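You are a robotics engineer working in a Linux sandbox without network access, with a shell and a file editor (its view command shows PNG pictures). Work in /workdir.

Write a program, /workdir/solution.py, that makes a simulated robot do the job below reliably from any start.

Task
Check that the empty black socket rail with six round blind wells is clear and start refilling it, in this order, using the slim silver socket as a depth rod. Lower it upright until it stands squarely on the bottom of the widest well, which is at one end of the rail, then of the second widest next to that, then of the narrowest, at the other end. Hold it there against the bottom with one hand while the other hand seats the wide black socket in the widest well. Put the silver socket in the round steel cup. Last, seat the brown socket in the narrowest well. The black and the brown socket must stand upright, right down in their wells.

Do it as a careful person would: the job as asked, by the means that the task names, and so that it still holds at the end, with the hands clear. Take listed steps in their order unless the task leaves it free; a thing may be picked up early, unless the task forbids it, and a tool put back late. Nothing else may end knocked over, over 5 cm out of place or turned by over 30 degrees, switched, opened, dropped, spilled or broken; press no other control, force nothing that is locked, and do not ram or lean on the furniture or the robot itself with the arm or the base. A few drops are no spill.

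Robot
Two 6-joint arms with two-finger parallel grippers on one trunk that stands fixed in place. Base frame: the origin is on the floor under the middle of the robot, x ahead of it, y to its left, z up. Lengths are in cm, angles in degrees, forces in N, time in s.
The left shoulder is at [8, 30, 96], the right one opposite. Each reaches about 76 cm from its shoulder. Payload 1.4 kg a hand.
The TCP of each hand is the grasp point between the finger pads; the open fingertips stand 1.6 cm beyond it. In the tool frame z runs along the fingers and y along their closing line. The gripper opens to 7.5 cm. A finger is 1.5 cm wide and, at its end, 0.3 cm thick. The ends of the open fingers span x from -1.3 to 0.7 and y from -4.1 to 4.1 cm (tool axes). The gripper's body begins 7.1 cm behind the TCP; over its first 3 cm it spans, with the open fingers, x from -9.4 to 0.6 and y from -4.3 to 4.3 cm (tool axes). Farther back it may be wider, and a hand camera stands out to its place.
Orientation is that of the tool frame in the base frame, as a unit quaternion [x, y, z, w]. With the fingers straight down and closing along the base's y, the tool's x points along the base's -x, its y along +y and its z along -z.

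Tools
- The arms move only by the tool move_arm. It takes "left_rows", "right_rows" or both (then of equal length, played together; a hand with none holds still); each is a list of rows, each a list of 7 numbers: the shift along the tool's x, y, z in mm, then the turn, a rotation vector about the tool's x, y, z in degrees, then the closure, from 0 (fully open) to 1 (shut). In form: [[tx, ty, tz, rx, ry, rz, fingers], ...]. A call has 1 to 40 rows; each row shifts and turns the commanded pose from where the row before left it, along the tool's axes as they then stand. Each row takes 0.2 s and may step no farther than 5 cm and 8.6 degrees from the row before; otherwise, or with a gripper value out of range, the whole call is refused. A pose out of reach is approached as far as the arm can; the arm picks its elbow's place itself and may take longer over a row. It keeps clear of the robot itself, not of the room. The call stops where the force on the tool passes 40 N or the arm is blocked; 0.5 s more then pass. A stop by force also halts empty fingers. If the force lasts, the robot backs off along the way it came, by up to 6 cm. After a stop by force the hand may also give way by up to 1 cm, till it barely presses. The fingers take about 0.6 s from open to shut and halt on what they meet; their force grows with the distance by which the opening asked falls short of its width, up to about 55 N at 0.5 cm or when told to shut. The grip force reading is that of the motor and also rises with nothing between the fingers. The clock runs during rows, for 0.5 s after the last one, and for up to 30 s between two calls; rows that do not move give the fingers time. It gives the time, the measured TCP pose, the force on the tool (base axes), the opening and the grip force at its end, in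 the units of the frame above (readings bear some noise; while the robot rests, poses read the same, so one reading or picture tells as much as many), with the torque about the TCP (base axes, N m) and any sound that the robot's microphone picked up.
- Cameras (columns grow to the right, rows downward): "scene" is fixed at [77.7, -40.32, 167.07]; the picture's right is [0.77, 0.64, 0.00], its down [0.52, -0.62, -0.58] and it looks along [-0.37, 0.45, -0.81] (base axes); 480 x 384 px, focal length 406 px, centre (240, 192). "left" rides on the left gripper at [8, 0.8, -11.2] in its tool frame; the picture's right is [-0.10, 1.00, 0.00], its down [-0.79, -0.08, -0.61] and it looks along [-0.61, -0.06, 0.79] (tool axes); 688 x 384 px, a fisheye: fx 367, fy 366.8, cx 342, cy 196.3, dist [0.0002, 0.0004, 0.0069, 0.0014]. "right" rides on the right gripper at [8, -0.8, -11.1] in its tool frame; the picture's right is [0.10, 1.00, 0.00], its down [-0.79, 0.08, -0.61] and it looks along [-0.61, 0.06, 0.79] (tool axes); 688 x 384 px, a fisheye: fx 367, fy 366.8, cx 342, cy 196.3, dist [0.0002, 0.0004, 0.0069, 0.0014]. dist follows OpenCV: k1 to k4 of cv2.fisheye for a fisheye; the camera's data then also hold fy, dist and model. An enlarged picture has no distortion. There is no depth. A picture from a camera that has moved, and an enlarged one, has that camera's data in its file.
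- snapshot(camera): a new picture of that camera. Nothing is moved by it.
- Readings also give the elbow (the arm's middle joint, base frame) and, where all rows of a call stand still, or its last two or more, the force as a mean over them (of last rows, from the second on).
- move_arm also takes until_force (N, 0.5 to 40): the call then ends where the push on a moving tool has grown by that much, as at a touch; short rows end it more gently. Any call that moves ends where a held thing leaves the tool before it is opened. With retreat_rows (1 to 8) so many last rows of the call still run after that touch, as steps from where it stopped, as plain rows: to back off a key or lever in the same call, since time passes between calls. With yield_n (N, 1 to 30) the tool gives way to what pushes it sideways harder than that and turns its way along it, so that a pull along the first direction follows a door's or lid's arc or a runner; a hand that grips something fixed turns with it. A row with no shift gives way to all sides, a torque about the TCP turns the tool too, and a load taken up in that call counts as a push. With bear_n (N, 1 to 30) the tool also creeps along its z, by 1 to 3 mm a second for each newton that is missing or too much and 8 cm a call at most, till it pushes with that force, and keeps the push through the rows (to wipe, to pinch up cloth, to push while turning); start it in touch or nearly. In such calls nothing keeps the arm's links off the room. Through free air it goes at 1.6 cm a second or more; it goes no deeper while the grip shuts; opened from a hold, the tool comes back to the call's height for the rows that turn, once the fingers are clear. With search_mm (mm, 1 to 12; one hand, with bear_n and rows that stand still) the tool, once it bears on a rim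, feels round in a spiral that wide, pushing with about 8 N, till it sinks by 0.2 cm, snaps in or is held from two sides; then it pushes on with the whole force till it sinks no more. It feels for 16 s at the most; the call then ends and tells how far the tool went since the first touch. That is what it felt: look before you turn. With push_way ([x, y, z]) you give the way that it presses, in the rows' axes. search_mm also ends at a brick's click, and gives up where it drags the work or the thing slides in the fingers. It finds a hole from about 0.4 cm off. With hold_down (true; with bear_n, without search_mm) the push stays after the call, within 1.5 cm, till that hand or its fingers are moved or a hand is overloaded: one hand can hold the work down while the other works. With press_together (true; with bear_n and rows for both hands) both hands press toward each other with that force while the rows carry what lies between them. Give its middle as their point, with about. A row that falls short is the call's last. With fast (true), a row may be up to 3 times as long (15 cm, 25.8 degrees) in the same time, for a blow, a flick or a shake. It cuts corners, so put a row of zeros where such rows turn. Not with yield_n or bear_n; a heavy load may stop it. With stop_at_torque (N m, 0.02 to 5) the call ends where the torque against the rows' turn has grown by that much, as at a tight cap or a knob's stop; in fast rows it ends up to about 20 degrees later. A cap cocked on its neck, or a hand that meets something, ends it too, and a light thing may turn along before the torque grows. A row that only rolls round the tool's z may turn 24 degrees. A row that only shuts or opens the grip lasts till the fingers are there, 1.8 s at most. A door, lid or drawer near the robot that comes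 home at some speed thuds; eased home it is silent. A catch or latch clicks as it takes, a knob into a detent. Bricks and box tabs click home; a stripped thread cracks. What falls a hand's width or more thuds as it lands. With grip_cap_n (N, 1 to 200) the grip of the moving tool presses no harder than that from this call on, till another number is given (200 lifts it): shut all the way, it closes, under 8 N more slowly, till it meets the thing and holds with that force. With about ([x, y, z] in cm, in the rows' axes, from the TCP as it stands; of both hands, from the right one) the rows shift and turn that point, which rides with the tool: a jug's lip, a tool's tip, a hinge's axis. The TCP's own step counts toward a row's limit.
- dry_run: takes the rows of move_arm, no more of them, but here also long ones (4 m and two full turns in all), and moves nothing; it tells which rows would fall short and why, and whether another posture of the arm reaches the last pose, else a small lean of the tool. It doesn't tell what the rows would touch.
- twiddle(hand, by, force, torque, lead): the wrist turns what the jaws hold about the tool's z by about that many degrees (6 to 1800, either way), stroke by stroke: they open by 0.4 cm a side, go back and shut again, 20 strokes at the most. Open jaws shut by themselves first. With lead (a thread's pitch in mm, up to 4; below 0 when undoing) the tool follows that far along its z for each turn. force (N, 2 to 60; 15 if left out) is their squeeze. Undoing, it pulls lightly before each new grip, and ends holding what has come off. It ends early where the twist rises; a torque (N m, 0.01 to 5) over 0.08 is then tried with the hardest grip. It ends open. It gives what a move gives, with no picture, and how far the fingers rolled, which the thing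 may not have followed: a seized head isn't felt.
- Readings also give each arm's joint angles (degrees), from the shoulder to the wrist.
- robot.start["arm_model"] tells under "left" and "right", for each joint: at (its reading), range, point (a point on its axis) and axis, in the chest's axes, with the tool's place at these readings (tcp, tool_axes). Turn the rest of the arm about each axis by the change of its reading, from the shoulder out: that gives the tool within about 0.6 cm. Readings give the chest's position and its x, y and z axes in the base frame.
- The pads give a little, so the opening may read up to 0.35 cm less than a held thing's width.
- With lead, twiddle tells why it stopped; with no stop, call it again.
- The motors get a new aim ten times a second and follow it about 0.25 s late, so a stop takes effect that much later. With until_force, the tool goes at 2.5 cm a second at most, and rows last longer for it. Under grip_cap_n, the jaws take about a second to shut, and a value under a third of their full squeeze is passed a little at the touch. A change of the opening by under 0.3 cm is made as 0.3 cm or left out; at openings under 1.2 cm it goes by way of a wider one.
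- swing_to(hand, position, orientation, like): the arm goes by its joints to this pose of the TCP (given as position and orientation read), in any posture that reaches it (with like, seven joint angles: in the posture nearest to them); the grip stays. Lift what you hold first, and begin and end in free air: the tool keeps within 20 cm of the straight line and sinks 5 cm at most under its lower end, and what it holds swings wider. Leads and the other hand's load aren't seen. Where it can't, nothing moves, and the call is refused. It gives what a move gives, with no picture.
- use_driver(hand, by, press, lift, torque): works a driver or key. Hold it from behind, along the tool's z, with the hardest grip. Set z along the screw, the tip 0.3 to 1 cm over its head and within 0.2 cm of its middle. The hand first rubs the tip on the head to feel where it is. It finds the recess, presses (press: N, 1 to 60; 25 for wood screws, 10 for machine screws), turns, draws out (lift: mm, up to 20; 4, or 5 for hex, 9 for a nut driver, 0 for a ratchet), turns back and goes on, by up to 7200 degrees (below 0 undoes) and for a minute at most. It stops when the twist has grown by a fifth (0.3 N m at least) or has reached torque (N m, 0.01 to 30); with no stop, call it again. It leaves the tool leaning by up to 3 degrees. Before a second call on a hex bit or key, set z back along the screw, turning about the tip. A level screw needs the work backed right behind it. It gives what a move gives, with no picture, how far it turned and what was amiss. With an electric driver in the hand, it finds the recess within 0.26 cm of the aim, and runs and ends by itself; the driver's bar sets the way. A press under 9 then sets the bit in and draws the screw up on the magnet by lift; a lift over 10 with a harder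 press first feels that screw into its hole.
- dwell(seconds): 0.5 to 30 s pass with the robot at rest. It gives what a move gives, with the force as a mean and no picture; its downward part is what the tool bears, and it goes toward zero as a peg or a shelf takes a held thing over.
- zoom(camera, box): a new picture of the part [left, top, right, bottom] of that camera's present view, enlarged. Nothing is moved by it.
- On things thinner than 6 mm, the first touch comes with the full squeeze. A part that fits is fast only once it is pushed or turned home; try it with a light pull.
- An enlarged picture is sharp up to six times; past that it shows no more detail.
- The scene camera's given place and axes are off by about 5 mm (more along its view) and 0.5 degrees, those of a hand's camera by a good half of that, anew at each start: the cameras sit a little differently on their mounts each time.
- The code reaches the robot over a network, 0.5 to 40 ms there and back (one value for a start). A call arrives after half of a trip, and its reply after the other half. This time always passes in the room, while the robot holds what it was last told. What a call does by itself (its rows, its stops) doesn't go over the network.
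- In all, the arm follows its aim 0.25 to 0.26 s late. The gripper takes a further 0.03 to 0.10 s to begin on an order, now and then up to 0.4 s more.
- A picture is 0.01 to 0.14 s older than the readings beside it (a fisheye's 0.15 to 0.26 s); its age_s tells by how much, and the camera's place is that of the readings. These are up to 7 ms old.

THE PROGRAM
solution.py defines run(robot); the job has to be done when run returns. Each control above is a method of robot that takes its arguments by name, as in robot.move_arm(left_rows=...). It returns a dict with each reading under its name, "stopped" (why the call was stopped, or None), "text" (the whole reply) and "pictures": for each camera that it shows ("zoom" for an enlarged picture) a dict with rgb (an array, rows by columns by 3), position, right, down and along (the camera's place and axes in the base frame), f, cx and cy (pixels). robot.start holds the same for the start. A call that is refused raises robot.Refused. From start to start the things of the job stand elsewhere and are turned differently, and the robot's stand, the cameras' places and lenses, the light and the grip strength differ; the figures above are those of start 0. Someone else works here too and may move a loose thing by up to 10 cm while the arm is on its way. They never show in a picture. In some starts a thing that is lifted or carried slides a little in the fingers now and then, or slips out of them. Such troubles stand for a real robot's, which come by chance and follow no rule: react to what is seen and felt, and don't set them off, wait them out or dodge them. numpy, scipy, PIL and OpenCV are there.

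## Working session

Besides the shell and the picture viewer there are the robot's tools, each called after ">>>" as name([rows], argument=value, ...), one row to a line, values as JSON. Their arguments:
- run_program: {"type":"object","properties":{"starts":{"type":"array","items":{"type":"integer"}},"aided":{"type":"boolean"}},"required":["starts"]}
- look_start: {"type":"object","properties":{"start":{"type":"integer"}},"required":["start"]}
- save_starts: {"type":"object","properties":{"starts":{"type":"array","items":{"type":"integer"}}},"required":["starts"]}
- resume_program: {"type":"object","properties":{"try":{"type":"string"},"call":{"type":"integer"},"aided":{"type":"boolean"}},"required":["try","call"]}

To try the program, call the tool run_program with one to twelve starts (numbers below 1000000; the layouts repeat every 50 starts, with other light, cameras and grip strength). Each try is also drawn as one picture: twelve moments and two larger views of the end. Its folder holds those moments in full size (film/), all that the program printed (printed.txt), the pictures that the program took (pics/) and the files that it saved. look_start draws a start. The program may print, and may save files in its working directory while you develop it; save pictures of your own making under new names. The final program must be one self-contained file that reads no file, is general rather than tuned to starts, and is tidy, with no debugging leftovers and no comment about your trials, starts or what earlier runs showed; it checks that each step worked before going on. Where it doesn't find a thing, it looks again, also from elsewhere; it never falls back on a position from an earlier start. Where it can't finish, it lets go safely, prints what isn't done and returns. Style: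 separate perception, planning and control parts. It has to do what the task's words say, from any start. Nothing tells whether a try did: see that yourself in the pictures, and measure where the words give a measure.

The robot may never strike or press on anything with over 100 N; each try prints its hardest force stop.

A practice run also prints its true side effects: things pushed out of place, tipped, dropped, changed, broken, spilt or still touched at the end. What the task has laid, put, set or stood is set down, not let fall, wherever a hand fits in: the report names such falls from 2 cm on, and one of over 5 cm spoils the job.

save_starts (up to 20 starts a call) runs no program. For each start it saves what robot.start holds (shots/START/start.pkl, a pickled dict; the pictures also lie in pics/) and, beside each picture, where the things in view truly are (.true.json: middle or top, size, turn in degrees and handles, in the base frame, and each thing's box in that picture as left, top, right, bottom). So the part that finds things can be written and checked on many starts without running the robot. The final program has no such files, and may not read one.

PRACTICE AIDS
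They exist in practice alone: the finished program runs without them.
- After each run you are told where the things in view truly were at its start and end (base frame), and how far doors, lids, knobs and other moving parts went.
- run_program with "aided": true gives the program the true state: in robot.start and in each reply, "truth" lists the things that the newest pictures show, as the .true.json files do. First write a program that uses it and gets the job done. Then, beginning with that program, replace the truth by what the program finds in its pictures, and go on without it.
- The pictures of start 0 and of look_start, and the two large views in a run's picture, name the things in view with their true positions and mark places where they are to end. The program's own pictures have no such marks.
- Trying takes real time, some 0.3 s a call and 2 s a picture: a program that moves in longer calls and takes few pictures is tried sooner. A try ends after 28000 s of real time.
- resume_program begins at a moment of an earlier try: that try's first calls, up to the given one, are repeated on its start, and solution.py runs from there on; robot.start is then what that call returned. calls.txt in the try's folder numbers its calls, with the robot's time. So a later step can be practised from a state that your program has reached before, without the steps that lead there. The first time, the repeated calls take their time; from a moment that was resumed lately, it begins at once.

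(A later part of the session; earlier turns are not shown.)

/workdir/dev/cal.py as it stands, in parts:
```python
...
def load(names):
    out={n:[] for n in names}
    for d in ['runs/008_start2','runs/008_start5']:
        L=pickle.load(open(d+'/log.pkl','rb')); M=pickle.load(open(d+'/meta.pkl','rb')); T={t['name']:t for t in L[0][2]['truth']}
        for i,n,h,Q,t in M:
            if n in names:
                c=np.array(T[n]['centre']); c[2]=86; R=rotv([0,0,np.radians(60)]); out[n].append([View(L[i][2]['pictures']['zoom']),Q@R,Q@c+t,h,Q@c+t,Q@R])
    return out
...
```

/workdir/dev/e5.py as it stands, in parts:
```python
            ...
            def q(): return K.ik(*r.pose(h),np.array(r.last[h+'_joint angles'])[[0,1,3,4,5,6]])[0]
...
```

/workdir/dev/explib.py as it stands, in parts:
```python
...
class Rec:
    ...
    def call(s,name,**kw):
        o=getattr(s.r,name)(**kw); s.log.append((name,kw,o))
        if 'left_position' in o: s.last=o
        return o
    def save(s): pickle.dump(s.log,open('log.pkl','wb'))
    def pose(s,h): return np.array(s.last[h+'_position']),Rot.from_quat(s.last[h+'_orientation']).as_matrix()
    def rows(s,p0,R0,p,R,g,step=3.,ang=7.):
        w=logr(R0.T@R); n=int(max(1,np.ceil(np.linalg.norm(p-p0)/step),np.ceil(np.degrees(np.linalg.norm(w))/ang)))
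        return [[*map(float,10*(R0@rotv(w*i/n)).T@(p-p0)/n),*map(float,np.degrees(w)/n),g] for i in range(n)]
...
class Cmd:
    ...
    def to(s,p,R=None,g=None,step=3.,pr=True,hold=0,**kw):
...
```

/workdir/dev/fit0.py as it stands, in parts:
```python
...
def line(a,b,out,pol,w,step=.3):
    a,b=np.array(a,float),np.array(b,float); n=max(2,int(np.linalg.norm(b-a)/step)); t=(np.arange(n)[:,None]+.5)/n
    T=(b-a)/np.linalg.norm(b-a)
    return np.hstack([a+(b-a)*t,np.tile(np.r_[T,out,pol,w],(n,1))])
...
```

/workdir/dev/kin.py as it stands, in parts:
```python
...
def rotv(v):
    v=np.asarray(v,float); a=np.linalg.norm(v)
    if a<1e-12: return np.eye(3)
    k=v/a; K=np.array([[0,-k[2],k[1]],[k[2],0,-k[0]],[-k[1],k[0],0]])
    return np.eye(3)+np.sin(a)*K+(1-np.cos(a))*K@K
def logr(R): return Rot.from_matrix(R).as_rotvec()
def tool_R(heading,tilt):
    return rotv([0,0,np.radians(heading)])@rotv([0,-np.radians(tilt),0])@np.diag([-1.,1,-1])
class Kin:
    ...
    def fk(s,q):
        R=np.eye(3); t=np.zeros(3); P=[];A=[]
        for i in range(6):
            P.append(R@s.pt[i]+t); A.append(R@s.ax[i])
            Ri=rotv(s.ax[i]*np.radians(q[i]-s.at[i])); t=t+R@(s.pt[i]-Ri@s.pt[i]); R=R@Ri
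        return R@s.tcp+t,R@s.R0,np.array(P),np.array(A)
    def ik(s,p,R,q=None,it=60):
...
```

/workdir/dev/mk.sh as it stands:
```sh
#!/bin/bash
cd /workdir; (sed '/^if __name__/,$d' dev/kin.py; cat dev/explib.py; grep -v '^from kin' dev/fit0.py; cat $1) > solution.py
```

>>> run_program(starts=[1])

```text
start 1: the program ran to its end; ended at 134 s after 170 calls; force stops 0; side effects: none; picture: runs/009_start1/film.png
truly, at the start (base frame, cm): deep socket middle [43.9, 4.7, 88.5], turned 139.0 degrees; 21 mm well of the 14 to 21 mm rail top [67.0, 1.9, 86.4], turned -120.0 degrees; 19 mm well of the 14 to 21 mm rail top [65.2, -1.2, 86.4], turned -120.0 degrees; 14 mm well of the 14 to 21 mm rail top [58.8, -12.3, 86.4], turned -120.0 degrees; impact socket middle [65.5, 13.5, 87.5], turned -37.0 degrees; steel parts cup middle [78.3, -19.9, 88.5], turned -133.0 degrees; wrench socket middle [50.4, -13.6, 88.0], turned -36.0 degrees; angle iron middle [44.5, -41.3, 87.5], turned -90.0 degrees; box of staples middle [46.5, 31.0, 87.7], turned -80.0 degrees; wire wheel eye shield middle [48.4, 39.5, 107.3], turned to -0.0 degrees (shut 0.0, open 70.0); tape measure middle [58.9, -51.8, 89.5], turned -50.0 degrees; grinder switch middle [51.1, 51.0, 89.6], turned to -0.0 degrees (shut 0.0, open 50.0); wire wheel middle [58.0, 39.5, 98.5], turned to 0.0 degrees (shut 0.0, open 360.0); socket rail middle [63.0, -5.0, 87.1], turned -120.0 degrees; grinding wheel middle [58.0, 62.5, 98.5], turned to 0.0 degrees (shut 0.0, open 360.0)
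truly, at the end (base frame, cm): deep socket middle [43.9, 4.7, 88.5], turned 139.0 degrees; 21 mm well of the 14 to 21 mm rail top [67.0, 1.9, 86.4], turned -120.0 degrees; 19 mm well of the 14 to 21 mm rail top [65.2, -1.2, 86.4], turned -120.0 degrees; 14 mm well of the 14 to 21 mm rail top [58.8, -12.3, 86.4], turned -120.0 degrees; impact socket middle [65.5, 13.5, 87.5], turned -37.0 degrees; steel parts cup middle [78.3, -19.9, 88.5], turned -133.0 degrees; wrench socket middle [50.4, -13.6, 88.0], turned -36.0 degrees; box of staples middle [46.5, 31.0, 87.7], turned -80.0 degrees; wire wheel eye shield middle [48.4, 39.5, 107.3], turned to -0.0 degrees (shut 0.0, open 70.0); angle iron middle [44.5, -41.3, 87.5], turned -90.0 degrees; wire wheel middle [58.0, 39.5, 98.5], turned to 0.0 degrees (shut 0.0, open 360.0); grinder switch middle [51.1, 51.0, 89.6], turned to -0.0 degrees (shut 0.0, open 50.0); socket rail middle [63.0, -5.0, 87.1], turned -120.0 degrees; tape measure middle [58.9, -51.8, 89.5], turned -50.0 degrees; grinding wheel middle [58.0, 62.5, 98.5], turned to 0.0 degrees (shut 0.0, open 360.0)
truly, parts that move: wire wheel eye shield turns from 0 (shut) to 70 (open) degrees: -0 at the start, -0 to -0 on the way, -0 at the end; grinder switch turns from 0 (shut) to 50 (open) degrees: -0 at the start, -0 to -0 on the way, -0 at the end; wire wheel turns from 0 (shut) to 360 (open) degrees: 0 at the start, 0 to 0 on the way, 0 at the end; grinding wheel turns from 0 (shut) to 360 (open) degrees: 0 at the start, 0 to 0 on the way, 0 at the end
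```

```bash
cd /workdir; python3 -c "import matplotlib; print(matplotlib.__version__)"; cat > dev/v8.py <<'E'
import pickle,glob,numpy as np,cv2
o=pickle.load(open(sorted(glob.glob('runs/*/out.pkl'))[-1],'rb'))
im=np.full((4*230,6*250,3),255,np.uint8)
for i in range(4):
    c=np.array([x[2] for x in o[i*40:i*40+40]]); q=np.array([x[3] for x in o[i*40:i*40+40]])
    for j in range(6):
        s=100/abs(c[:,j]).max(); P=lambda a,b:(int(125+250*j+a*s),int(115+230*i-b*s))
        cv2.line(im,P(-100/s,-100/s),P(100/s,100/s),(200,200,200)); cv2.putText(im,f'{o[i*40][0]} {o[i*40][1]} j{j+1} +-{100/s:.1f}',(250*j+5,230*i+15),0,.45,(0,0,0))
        for k in range(39): col=(200,0,0) if k<20 else (0,0,200); cv2.line(im,P(c[k,j],q[k,j]),P(c[k+1,j],q[k+1,j]),col); cv2.circle(im,P(c[k,j],q[k,j]),2,col,-1)
cv2.imwrite('dev/a.png',im)
E
python3 dev/v8.py
```

```text
Traceback (most recent call last):
  File "<string>", line 1, in <module>
    import matplotlib; print(matplotlib.__version__)
    ^^^^^^^^^^^^^^^^^
ModuleNotFoundError: No module named 'matplotlib'
```

View /workdir/dev/a.png

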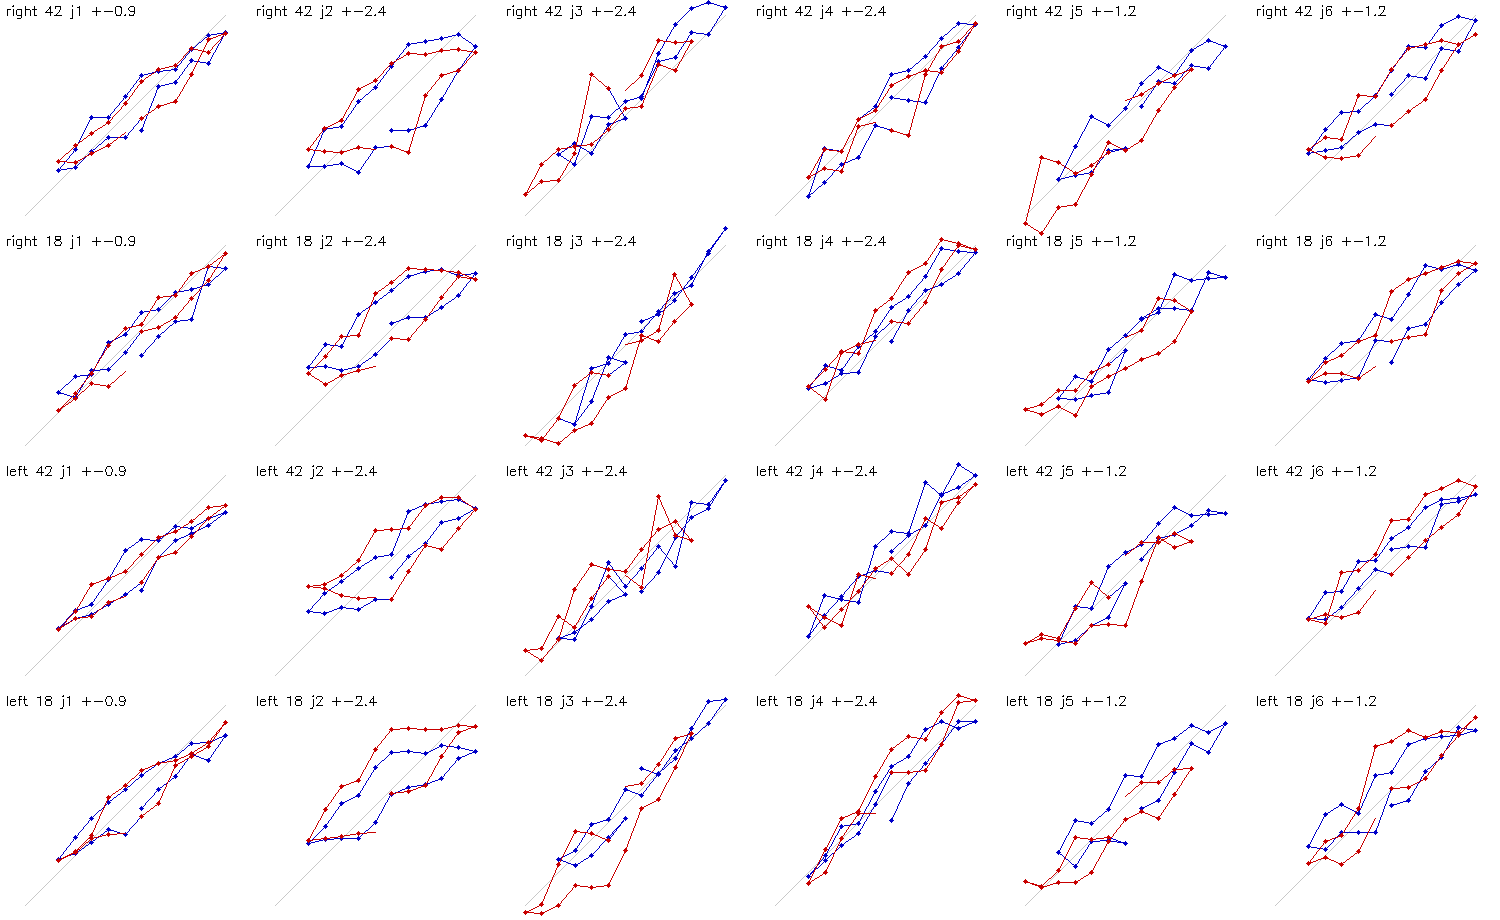

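```bash
cd /workdir; cat > dev/e6.py <<'E'
class Servo:
    def __init__(s,r,h,K,d):
        s.r,s.h,s.K,s.d=r,h,K,np.array(d,float); s.s=np.zeros(6)
    def q(s): return np.array(s.r.last[s.h+'_joint angles'])[[0,1,3,4,5,6]]
    def step(s,p,R,fine):
        p0,R0=s.r.pose(s.h); q=s.q(); pf,Rf,P,A=s.K.fk(q); e=p-p0; w=logr(R@R0.T)
        if fine:
            J=np.vstack([np.cross(A,pf-P).T,A.T])*np.pi/180; W=np.r_[1/.02,1/.02,1/.02,[57.3/fine]*3]
            dq=np.linalg.lstsq(np.vstack([J*W[:,None],np.diag([1,3,1,1,1,1.])]),np.r_[e*W[:3],w*W[3:],np.zeros(6)],rcond=None)[0]
        else: dq=s.K.ik(pf+e,rotv(w)@Rf,q)[0]-q
        sn=s.s+(np.sign(dq)*s.d-s.s)*np.clip(abs(dq)/.15,0,1)
        a=s.K.fk(q+s.s); b=s.K.fk(q+dq+sn)
        s.r.call('move_arm',**{s.h+'_rows':s.r.rows(a[0],a[1],b[0],b[1],0.)})
        m=s.q()-q; s.s=np.clip(sn+dq-m,-s.d,s.d); s.s=np.where(abs(m)>.15,np.sign(m)*s.d,s.s)
        p0,R0=s.r.pose(s.h); return np.linalg.norm(p-p0),np.degrees(np.linalg.norm(logr(R@R0.T)))
def run(robot):
    np.set_printoptions(suppress=True,precision=2,linewidth=170)
    r=Rec(robot); h='right'; a=Cmd(r,h); K=Kin(robot.start,h)
    a.to(a.p+(0,0,10),pr=False); a.to([35,-25,100],tool_R(0,15),pr=False); p0=np.array([62,-10,97.]); R=tool_R(19,42); a.to(p0,R,pr=False)
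    for d,fine in (([0]*6,0),([0]*6,.3),([.12,.5,.2,.1,.15,.2],0),([.12,.5,.2,.1,.15,.2],.3),([.08,.35,.1,.05,.1,.1],.6)):
        S=Servo(r,h,K,d); rng=np.random.default_rng(0); E=[]
        for k in range(7):
            p=p0+rng.uniform(-.4,.4,3); E.append([S.step(p,R,fine) for i in range(6)])
        E=np.array(E); print(d,fine,'mean mm',10*E[...,0].mean(0),'max',10*E[...,0].max(0),'deg',E[:,-1,1].mean().round(2))
    r.save()
E
dev/mk.sh dev/e6.py
```

```text
(no output)
```

>>> run_program(starts=[1], aided=true)

```text
start 1: the program ran to its end; ended at 159 s after 213 calls; force stops 0; side effects: none; picture: runs/010_start1/film.png
truly, at the start (base frame, cm): deep socket middle [43.9, 4.7, 88.5], turned 139.0 degrees; 21 mm well of the 14 to 21 mm rail top [67.0, 1.9, 86.4], turned -120.0 degrees; 19 mm well of the 14 to 21 mm rail top [65.2, -1.2, 86.4], turned -120.0 degrees; 14 mm well of the 14 to 21 mm rail top [58.8, -12.3, 86.4], turned -120.0 degrees; impact socket middle [65.5, 13.5, 87.5], turned -37.0 degrees; steel parts cup middle [78.3, -19.9, 88.5], turned -133.0 degrees; wrench socket middle [50.4, -13.6, 88.0], turned -36.0 degrees; angle iron middle [44.5, -41.3, 87.5], turned -90.0 degrees; box of staples middle [46.5, 31.0, 87.7], turned -80.0 degrees; wire wheel eye shield middle [48.4, 39.5, 107.3], turned to -0.0 degrees (shut 0.0, open 70.0); tape measure middle [58.9, -51.8, 89.5], turned -50.0 degrees; grinder switch middle [51.1, 51.0, 89.6], turned to -0.0 degrees (shut 0.0, open 50.0); wire wheel middle [58.0, 39.5, 98.5], turned to 0.0 degrees (shut 0.0, open 360.0); socket rail middle [63.0, -5.0, 87.1], turned -120.0 degrees; grinding wheel middle [58.0, 62.5, 98.5], turned to 0.0 degrees (shut 0.0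, open 360.0)
truly, at the end (base frame, cm): deep socket middle [43.9, 4.7, 88.5], turned 139.0 degrees; 21 mm well of the 14 to 21 mm rail top [67.0, 1.9, 86.4], turned -120.0 degrees; 19 mm well of the 14 to 21 mm rail top [65.2, -1.2, 86.4], turned -120.0 degrees; 14 mm well of the 14 to 21 mm rail top [58.8, -12.3, 86.4], turned -120.0 degrees; impact socket middle [65.5, 13.5, 87.5], turned -37.0 degrees; steel parts cup middle [78.3, -19.9, 88.5], turned -133.0 degrees; wrench socket middle [50.4, -13.6, 88.0], turned -36.0 degrees; socket rail middle [63.0, -5.0, 87.1], turned -120.0 degrees; box of staples middle [46.5, 31.0, 87.7], turned -80.0 degrees; wire wheel eye shield middle [48.4, 39.5, 107.3], turned to -0.0 degrees (shut 0.0, open 70.0); grinder switch middle [51.1, 51.0, 89.6], turned to -0.0 degrees (shut 0.0, open 50.0); wire wheel middle [58.0, 39.5, 98.5], turned to 0.0 degrees (shut 0.0, open 360.0); angle iron middle [44.5, -41.3, 87.5], turned -90.0 degrees; ratchet strap middle [86.4, -41.9, 89.5], turned -60.0 degrees; tape measure middle [58.9, -51.8, 89.5], turned -50.0 degrees; grinding wheel middle [58.0, 62.5, 98.5], turned to 0.0 degrees (shut 0.0, open 360.0)
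truly, parts that move: wire wheel eye shield turns from 0 (shut) to 70 (open) degrees: -0 at the start, -0 to -0 on the way, -0 at the end; grinder switch turns from 0 (shut) to 50 (open) degrees: -0 at the start, -0 to -0 on the way, -0 at the end; wire wheel turns from 0 (shut) to 360 (open) degrees: 0 at the start, 0 to 0 on the way, 0 at the end; grinding wheel turns from 0 (shut) to 360 (open) degrees: 0 at the start, 0 to 0 on the way, 0 at the end
[0, 0, 0, 0, 0, 0] 0 mean mm [4.85 2.97 2.84 2.16 2.52 2.44] max [12.87  6.46  4.66  4.06  4.84  5.55] deg 0.33
[0, 0, 0, 0, 0, 0] 0.3 mean mm [4.47 2.13 2.96 2.05 1.92 1.41] max [6.68 3.8  8.14 5.25 5.88 2.85] deg 0.24
[0.12, 0.5, 0.2, 0.1, 0.15, 0.2] 0 mean mm [3.27 2.32 1.74 2.1  3.05 2.11] max [5.77 3.65 2.14 3.41 7.51 4.22] deg 0.25
[0.12, 0.5, 0.2, 0.1, 0.15, 0.2] 0.3 mean mm [3.62 2.73 1.73 1.7  3.24 2.92] max [8.22 4.75 2.91 3.53 5.94 7.65] deg 0.38
[0.08, 0.35, 0.1, 0.05, 0.1, 0.1] 0.6 mean mm [3.07 1.35 1.32 1.66 1.72 0.98] max [5.37 2.16 1.91 2.44 3.66 1.82] deg 0.43
```

```bash
cd /workdir; cat > dev/v9.py <<'E'
import sys,glob; sys.path.insert(0,'dev')
from kin import *; from explib import *
np.set_printoptions(suppress=True,precision=2,linewidth=170,sign=' ',floatmode='fixed')
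L=pickle.load(open('runs/010_start1/log.pkl','rb')); h='right'; K=Kin(L[0][2],h)
pose=lambda o:(np.array(o[h+'_position']),Rot.from_quat(o[h+'_orientation']).as_matrix()); Q=lambda o:np.array(o[h+'_joint angles'])[[0,1,3,4,5,6]]
for i in list(range(178,196)):
    nm,k,o=L[i]; b=L[i-1][2]; r=np.array(k[h+'_rows'][0]); p,R=pose(b); q=Q(b); pf,Rf,P,A=K.fk(q); J=np.vstack([np.cross(A,pf-P).T,A.T])*np.pi/180
    c=np.r_[R@r[:3]/10,R@np.radians(r[3:6])]
    print('cmd',10*c[:3],'got',10*(pose(o)[0]-p),'dqc',np.linalg.solve(J,c),'dq',np.round(Q(o)-q,1).tolist(),round(o['time']-b['time'],1))
E
python3 dev/v9.py
```

```text
cmd [-4.82  4.49 15.07] got [-2.90  1.70  5.20] dqc [ 0.66 -1.25 -0.91  1.56  0.49  0.54] dq [0.3, -0.4, -0.5, 1.1, 0.2, 0.1] 0.7
cmd [-1.89  2.79  1.79] got [-3.00  3.70  2.20] dqc [ 0.34 -0.10 -0.28  0.45  0.16  0.29] dq [0.4, -0.2, -0.3, 0.7, 0.1, 0.2] 0.8
cmd [ 1.96 -1.89 -4.51] got [ 0.50 -0.40  1.10] dqc [-0.23  0.52  0.00 -0.30  0.05  0.08] dq [0.0, 0.1, -0.2, 0.0, 0.1, 0.2] 0.9
cmd [ 0.33 -0.73 -4.66] got [ 1.90  0.40 -1.00] dqc [-0.04  0.34  0.25 -0.19  0.16  0.03] dq [0.0, -0.1, 0.5, -0.9, 0.0, -0.1] 0.7
cmd [-1.53 -1.01  0.94] got [-1.40 -1.00  1.70] dqc [-0.02 -0.17 -0.07  0.54  0.06 -0.04] dq [-0.1, 0.3, -1.2, 1.5, 0.1, 0.1] 0.7
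cmd [-0.11  0.14 -3.29] got [-0.10  0.10 -4.00] dqc [-0.02  0.12  0.42 -0.31 -0.10  0.03] dq [0.1, 0.0, 0.9, -0.7, 0.0, 0.0] 0.7
cmd [ 4.98 -0.62 -0.87] got [ 3.30  0.10  3.40] dqc [-0.25  0.39 -0.06 -1.16 -0.15 -0.22] dq [-0.1, 0.4, -1.1, 0.0, -0.1, -0.1] 0.7
cmd [ 1.07 -1.02 -5.88] got [ 2.00 -0.60 -4.70] dqc [-0.12  0.33  0.60 -0.63  0.03 -0.06] dq [-0.2, 0.0, 1.1, -1.4, 0.0, 0.0] 1.0
cmd [-0.17 -0.04  1.24] got [-0.20  0.00  0.20] dqc [-0.02  0.06 -0.40  0.38 -0.11 -0.12] dq [0.0, 0.0, 0.0, 0.0, 0.0, 0.0] 0.7
cmd [-0.14 -0.24 -0.06] got [ 0.10 -0.10  0.00] dqc [ 0.00  0.08 -0.19  0.22  0.04 -0.07] dq [0.0, 0.0, 0.0, 0.0, 0.0, 0.0] 0.7
cmd [-0.29 -0.00 -0.06] got [ 0.00  0.00  0.10] dqc [ 0.03  0.08 -0.19  0.23  0.05 -0.06] dq [0.0, 0.0, 0.0, 0.0, 0.0, 0.0] 0.7
cmd [-0.29 -0.00 -0.16] got [-0.90 -0.30  0.60] dqc [ 0.02  0.08 -0.17  0.22  0.04 -0.06] dq [0.0, 0.3, -0.9, 1.1, 0.0, 0.0] 0.7
cmd [ 2.95  0.90 -6.18] got [ 3.00  1.10 -5.30] dqc [-0.06  0.47  0.69 -1.38 -0.19 -0.07] dq [0.0, 0.3, 0.8, -1.6, 0.0, 0.0] 0.8
cmd [ 0.48 -0.10  1.32] got [ 0.00 -0.10 -0.20] dqc [-0.02  0.10 -0.44  0.25 -0.01 -0.15] dq [0.0, 0.1, 0.0, 0.0, 0.0, 0.0] 0.7
cmd [ 0.26 -0.08  0.41] got [ 0.30 -0.50  0.20] dqc [-0.01  0.10 -0.26  0.16 -0.01 -0.15] dq [0.0, 0.0, -0.1, 0.1, 0.0, -0.5] 0.8
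cmd [-0.12  0.63  0.22] got [ 0.60 -0.30  1.10] dqc [ 0.01  0.09 -0.22  0.16 -0.05  0.43] dq [-0.1, 0.2, -0.7, 0.4, -0.3, 0.0] 0.7
cmd [-0.66  0.78 -0.88] got [ 0.00  0.10  0.10] dqc [ 0.11  0.09 -0.06  0.15  0.12  0.25] dq [0.0, 0.0, 0.0, 0.0, 0.0, 0.0] 0.8
cmd [-0.57  0.41 -0.98] got [-1.30 -0.10 -1.20] dqc [ 0.10  0.10 -0.06  0.16  0.21  0.24] dq [0.1, 0.1, -0.1, 0.4, 0.2, 0.4] 0.7
```

```bash
cd /workdir; python3 - <<'E'
s=open('dev/e6.py').read()
s=s.replace("def __init__(s,r,h,K,d):","def __init__(s,r,h,K,d,fl):\n        s.fl=fl")
s=s.replace("""        s.r.call('move_arm',**{s.h+'_rows':s.r.rows(a[0],a[1],b[0],b[1],0.)})""","""        c=s.K.fk(q+dq+sn+[0,0,0,0,0,s.fl])
        s.r.call('move_arm',**{s.h+'_rows':s.r.rows(a[0],a[1],c[0],c[1],0.)+s.r.rows(c[0],c[1],b[0],b[1],0.)})""")
s=s.replace("sn=s.s+(np.sign(dq)*s.d-s.s)*np.clip(abs(dq)/.15,0,1)","sn=s.s+(np.sign(dq)*s.d-s.s)*np.clip(abs(dq)/.15,0,1); sn[5]=0")
s=s.replace("for d,fine in (([0]*6,0),([0]*6,.3),([.12,.5,.2,.1,.15,.2],0),([.12,.5,.2,.1,.15,.2],.3),([.08,.35,.1,.05,.1,.1],.6)):","for d,fine,fl in (([0]*6,.6,1.5),([.08,.35,.1,.05,.1,0],.6,1.5),([.08,.35,.1,.05,.1,0],1.5,1.5),([.12,.5,.15,.1,.15,0],.6,1.5),([.08,.35,.1,.05,.1,0],.6,3),([.08,.35,.1,.05,.1,0],1.5,0)):")
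s=s.replace("Servo(r,h,K,d)","Servo(r,h,K,d,fl)").replace("print(d,fine,","print(d,fine,fl,")
open('dev/e6.py','w').write(s)
E
dev/mk.sh dev/e6.py
```

```text
(no output)
```

>>> run_program(starts=[1], aided=true)

```text
start 1: the program ran to its end; ended at 239 s after 255 calls; force stops 0; side effects: none; picture: runs/011_start1/film.png
truly, at the start (base frame, cm): deep socket middle [43.9, 4.7, 88.5], turned 139.0 degrees; 21 mm well of the 14 to 21 mm rail top [67.0, 1.9, 86.4], turned -120.0 degrees; 19 mm well of the 14 to 21 mm rail top [65.2, -1.2, 86.4], turned -120.0 degrees; 14 mm well of the 14 to 21 mm rail top [58.8, -12.3, 86.4], turned -120.0 degrees; impact socket middle [65.5, 13.5, 87.5], turned -37.0 degrees; steel parts cup middle [78.3, -19.9, 88.5], turned -133.0 degrees; wrench socket middle [50.4, -13.6, 88.0], turned -36.0 degrees; angle iron middle [44.5, -41.3, 87.5], turned -90.0 degrees; box of staples middle [46.5, 31.0, 87.7], turned -80.0 degrees; wire wheel eye shield middle [48.4, 39.5, 107.3], turned to -0.0 degrees (shut 0.0, open 70.0); tape measure middle [58.9, -51.8, 89.5], turned -50.0 degrees; grinder switch middle [51.1, 51.0, 89.6], turned to -0.0 degrees (shut 0.0, open 50.0); wire wheel middle [58.0, 39.5, 98.5], turned to 0.0 degrees (shut 0.0, open 360.0); socket rail middle [63.0, -5.0, 87.1], turned -120.0 degrees; grinding wheel middle [58.0, 62.5, 98.5], turned to 0.0 degrees (shut 0.0, open 360.0)
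truly, at the end (base frame, cm): deep socket middle [43.9, 4.7, 88.5], turned 139.0 degrees; 21 mm well of the 14 to 21 mm rail top [67.0, 1.9, 86.4], turned -120.0 degrees; 19 mm well of the 14 to 21 mm rail top [65.2, -1.2, 86.4], turned -120.0 degrees; 14 mm well of the 14 to 21 mm rail top [58.8, -12.3, 86.4], turned -120.0 degrees; impact socket middle [65.5, 13.5, 87.5], turned -37.0 degrees; steel parts cup middle [78.3, -19.9, 88.5], turned -133.0 degrees; wrench socket middle [50.4, -13.6, 88.0], turned -36.0 degrees; socket rail middle [63.0, -5.0, 87.1], turned -120.0 degrees; box of staples middle [46.5, 31.0, 87.7], turned -80.0 degrees; wire wheel eye shield middle [48.4, 39.5, 107.3], turned to -0.0 degrees (shut 0.0, open 70.0); grinder switch middle [51.1, 51.0, 89.6], turned to -0.0 degrees (shut 0.0, open 50.0); wire wheel middle [58.0, 39.5, 98.5], turned to 0.0 degrees (shut 0.0, open 360.0); angle iron middle [44.5, -41.3, 87.5], turned -90.0 degrees; ratchet strap middle [86.4, -41.9, 89.5], turned -60.0 degrees; tape measure middle [58.9, -51.8, 89.5], turned -50.0 degrees; grinding wheel middle [58.0, 62.5, 98.5], turned to 0.0 degrees (shut 0.0, open 360.0)
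truly, parts that move: wire wheel eye shield turns from 0 (shut) to 70 (open) degrees: -0 at the start, -0 to -0 on the way, -0 at the end; grinder switch turns from 0 (shut) to 50 (open) degrees: -0 at the start, -0 to -0 on the way, -0 at the end; wire wheel turns from 0 (shut) to 360 (open) degrees: 0 at the start, 0 to 0 on the way, 0 at the end; grinding wheel turns from 0 (shut) to 360 (open) degrees: 0 at the start, 0 to 0 on the way, 0 at the end
[0, 0, 0, 0, 0, 0] 0.6 1.5 mean mm [3.97 2.16 1.57 0.96 1.18 1.46] max [5.77 4.34 4.3  2.1  2.44 4.31] deg 0.54
[0.08, 0.35, 0.1, 0.05, 0.1, 0] 0.6 1.5 mean mm [2.66 1.64 2.17 2.64 2.21 2.42] max [4.9  2.92 5.5  4.92 4.03 5.37] deg 0.49
[0.08, 0.35, 0.1, 0.05, 0.1, 0] 1.5 1.5 mean mm [2.57 1.55 0.95 1.82 1.69 1.54] max [4.89 3.04 1.88 2.79 4.85 3.23] deg 0.62
[0.12, 0.5, 0.15, 0.1, 0.15, 0] 0.6 1.5 mean mm [3.07 3.39 2.97 2.33 2.56 1.99] max [5.79 5.07 4.81 6.   4.99 3.43] deg 0.35
[0.08, 0.35, 0.1, 0.05, 0.1, 0] 0.6 3 mean mm [4.08 1.73 2.87 1.92 1.49 2.78] max [7.51 3.59 7.37 4.72 2.68 7.29] deg 0.38
[0.08, 0.35, 0.1, 0.05, 0.1, 0] 1.5 0 mean mm [3.98 2.02 1.37 0.87 1.34 1.91] max [7.3  4.56 2.72 1.71 4.22 6.64] deg 0.58
```

```bash
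cd /workdir; cat > dev/v9.py <<'E'
import sys,glob; sys.path.insert(0,'dev')
from kin import *; from explib import *
np.set_printoptions(suppress=True,precision=2,linewidth=170,sign=' ',floatmode='fixed')
im=np.full((7*150,1700,3),255,np.uint8)
L=pickle.load(open('runs/011_start1/log.pkl','rb')); h='right'; K=Kin(L[0][2],h)
pose=lambda o:(np.array(o[h+'_position']),Rot.from_quat(o[h+'_orientation']).as_matrix()); Q=lambda o:np.array(o[h+'_joint angles'])[[0,1,3,4,5,6]]
p,R=pose(L[0][2]); C=[];M=[];E=[]
for nm,k,o in L[1:]:
    for r in k[h+'_rows']: p=p+R@np.array(r[:3])/10; R=R@rotv(np.radians(r[3:6]))
    q=Q(o)
    for _ in range(5):
        pf,Rf,P,A=K.fk(q); q=q+np.degrees(np.linalg.solve(np.vstack([np.cross(A,pf-P).T,A.T]),np.r_[p-pf,logr(R@Rf.T)]))
    C.append(q); M.append(Q(o)); E.append(pose(o)[0]-p)
C=np.array(C)[3:];M=np.array(M)[3:];E=np.array(E)[3:]; pickle.dump((C,M,E),open('dev/cm.pkl','wb'))
sl=slice(0,126)
for j in range(5):
    c=C[sl,j]-C[sl,j].mean(); m=M[sl,j]-M[sl,j].mean(); s=70/max(abs(c).max(),abs(m).max()); cv2.putText(im,f'j{j+1} +-{70/s:.1f}',(5,150*j+15),0,.5,(0,0,0))
    for v,col in ((c,(0,0,220)),(m,(200,0,0))):
        P=np.stack([20+13*np.arange(len(v)),150*j+75-s*v],1).astype(np.int32); cv2.polylines(im,[P],False,col); [cv2.circle(im,tuple(map(int,x)),2,col,-1) for x in P]
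cv2.imwrite('dev/a.png',im[:750])
E
python3 dev/v9.py
```

```text
(no output)
```

View /workdir/dev/a.png

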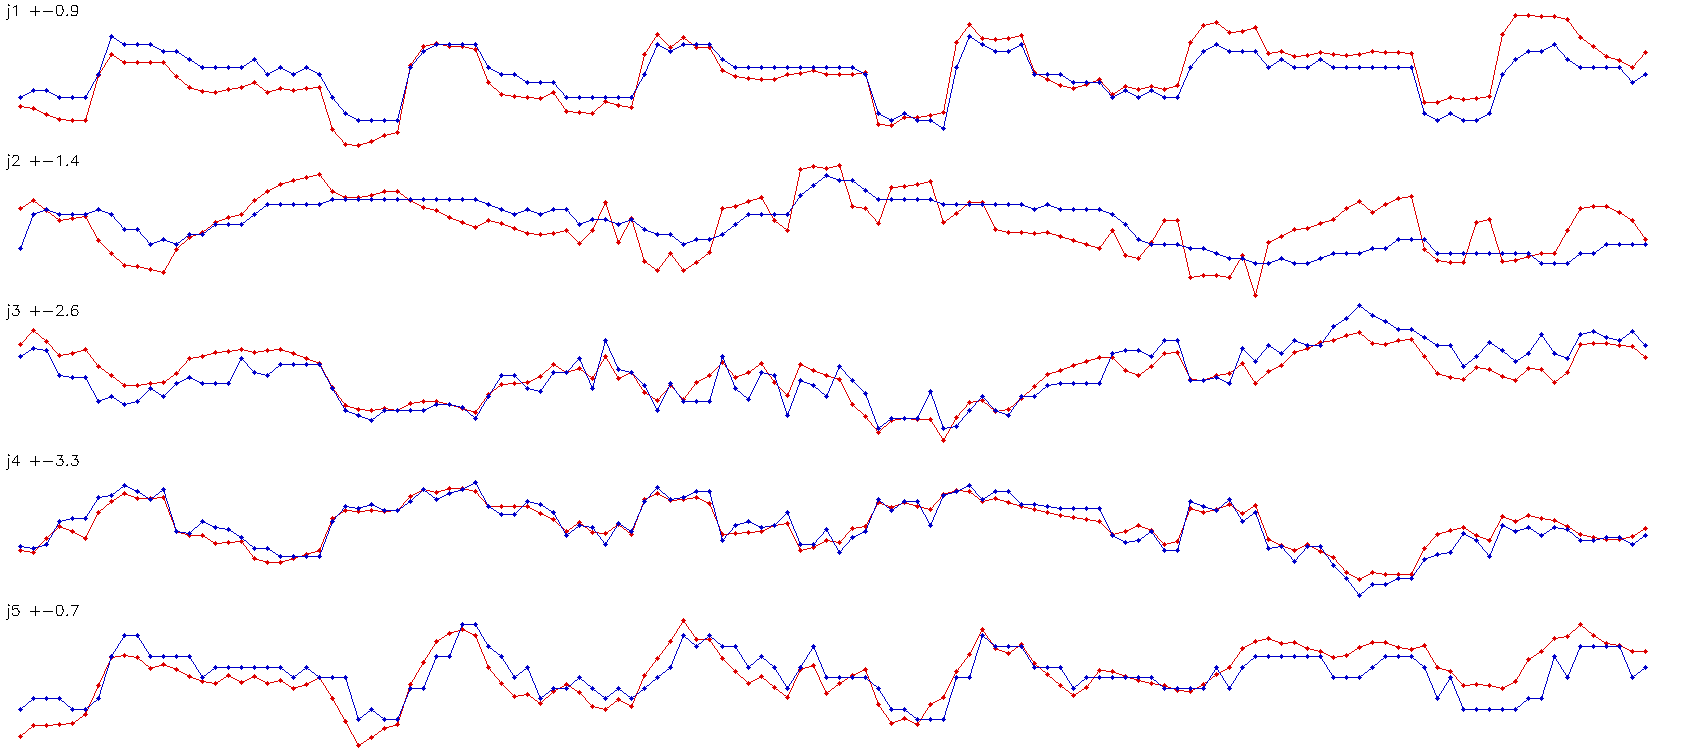

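```bash
cd /workdir; cat > dev/v10.py <<'E'
import sys,glob; sys.path.insert(0,'dev')
from kin import *; from explib import *
np.set_printoptions(suppress=True,precision=2,linewidth=170,sign=' ',floatmode='fixed')
for f,n in (('runs/010_start1',5),('runs/011_start1',6)):
    L=pickle.load(open(f+'/log.pkl','rb'))[4:]; P=np.array([o['right_position'] for _,_,o in L]).reshape(n,7,6,3)
    rng=np.random.default_rng(0); T=np.array([[62,-10,97.]+rng.uniform(-.4,.4,3) for k in range(7)])
    E=10*(P-T[None,:,None])@rotv([0,0,np.radians(19)])
    for e in E: print('rms radial,side,z: it1',np.sqrt((e[:,0]**2).mean(0)),'it2',np.sqrt((e[:,1]**2).mean(0)),'later',np.sqrt((e[:,2:]**2).mean((0,1))))
E
python3 dev/v10.py
```

```text
rms radial,side,z: it1 [ 0.86  1.92  5.59] it2 [ 0.57  0.57  3.36] later [ 0.71  0.34  2.77]
rms radial,side,z: it1 [ 1.44  1.90  4.07] it2 [ 1.07  0.55  1.98] later [ 0.57  0.42  2.64]
rms radial,side,z: it1 [ 0.88  1.57  3.15] it2 [ 0.84  0.83  2.21] later [ 0.68  0.59  2.49]
rms radial,side,z: it1 [ 1.13  1.65  3.78] it2 [ 1.38  0.84  2.43] later [ 0.66  0.44  2.88]
rms radial,side,z: it1 [ 0.78  1.76  2.96] it2 [ 0.63  0.86  1.04] later [ 0.74  0.44  1.38]
rms radial,side,z: it1 [ 1.02  1.50  3.77] it2 [ 0.58  0.58  2.33] later [ 0.53  0.36  1.55]
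rms radial,side,z: it1 [ 0.90  1.25  2.59] it2 [ 0.93  0.84  1.33] later [ 0.69  0.42  2.75]
rms radial,side,z: it1 [ 0.66  1.41  2.33] it2 [ 0.55  0.57  1.53] later [ 0.58  0.44  1.65]
rms radial,side,z: it1 [ 0.79  1.08  3.16] it2 [ 1.12  0.39  3.36] later [ 0.81  0.62  2.64]
rms radial,side,z: it1 [ 0.70  1.35  4.28] it2 [ 0.84  0.43  1.73] later [ 0.86  0.71  2.64]
rms radial,side,z: it1 [ 0.92  1.49  3.98] it2 [ 0.77  0.32  2.35] later [ 0.61  0.41  1.78]
```

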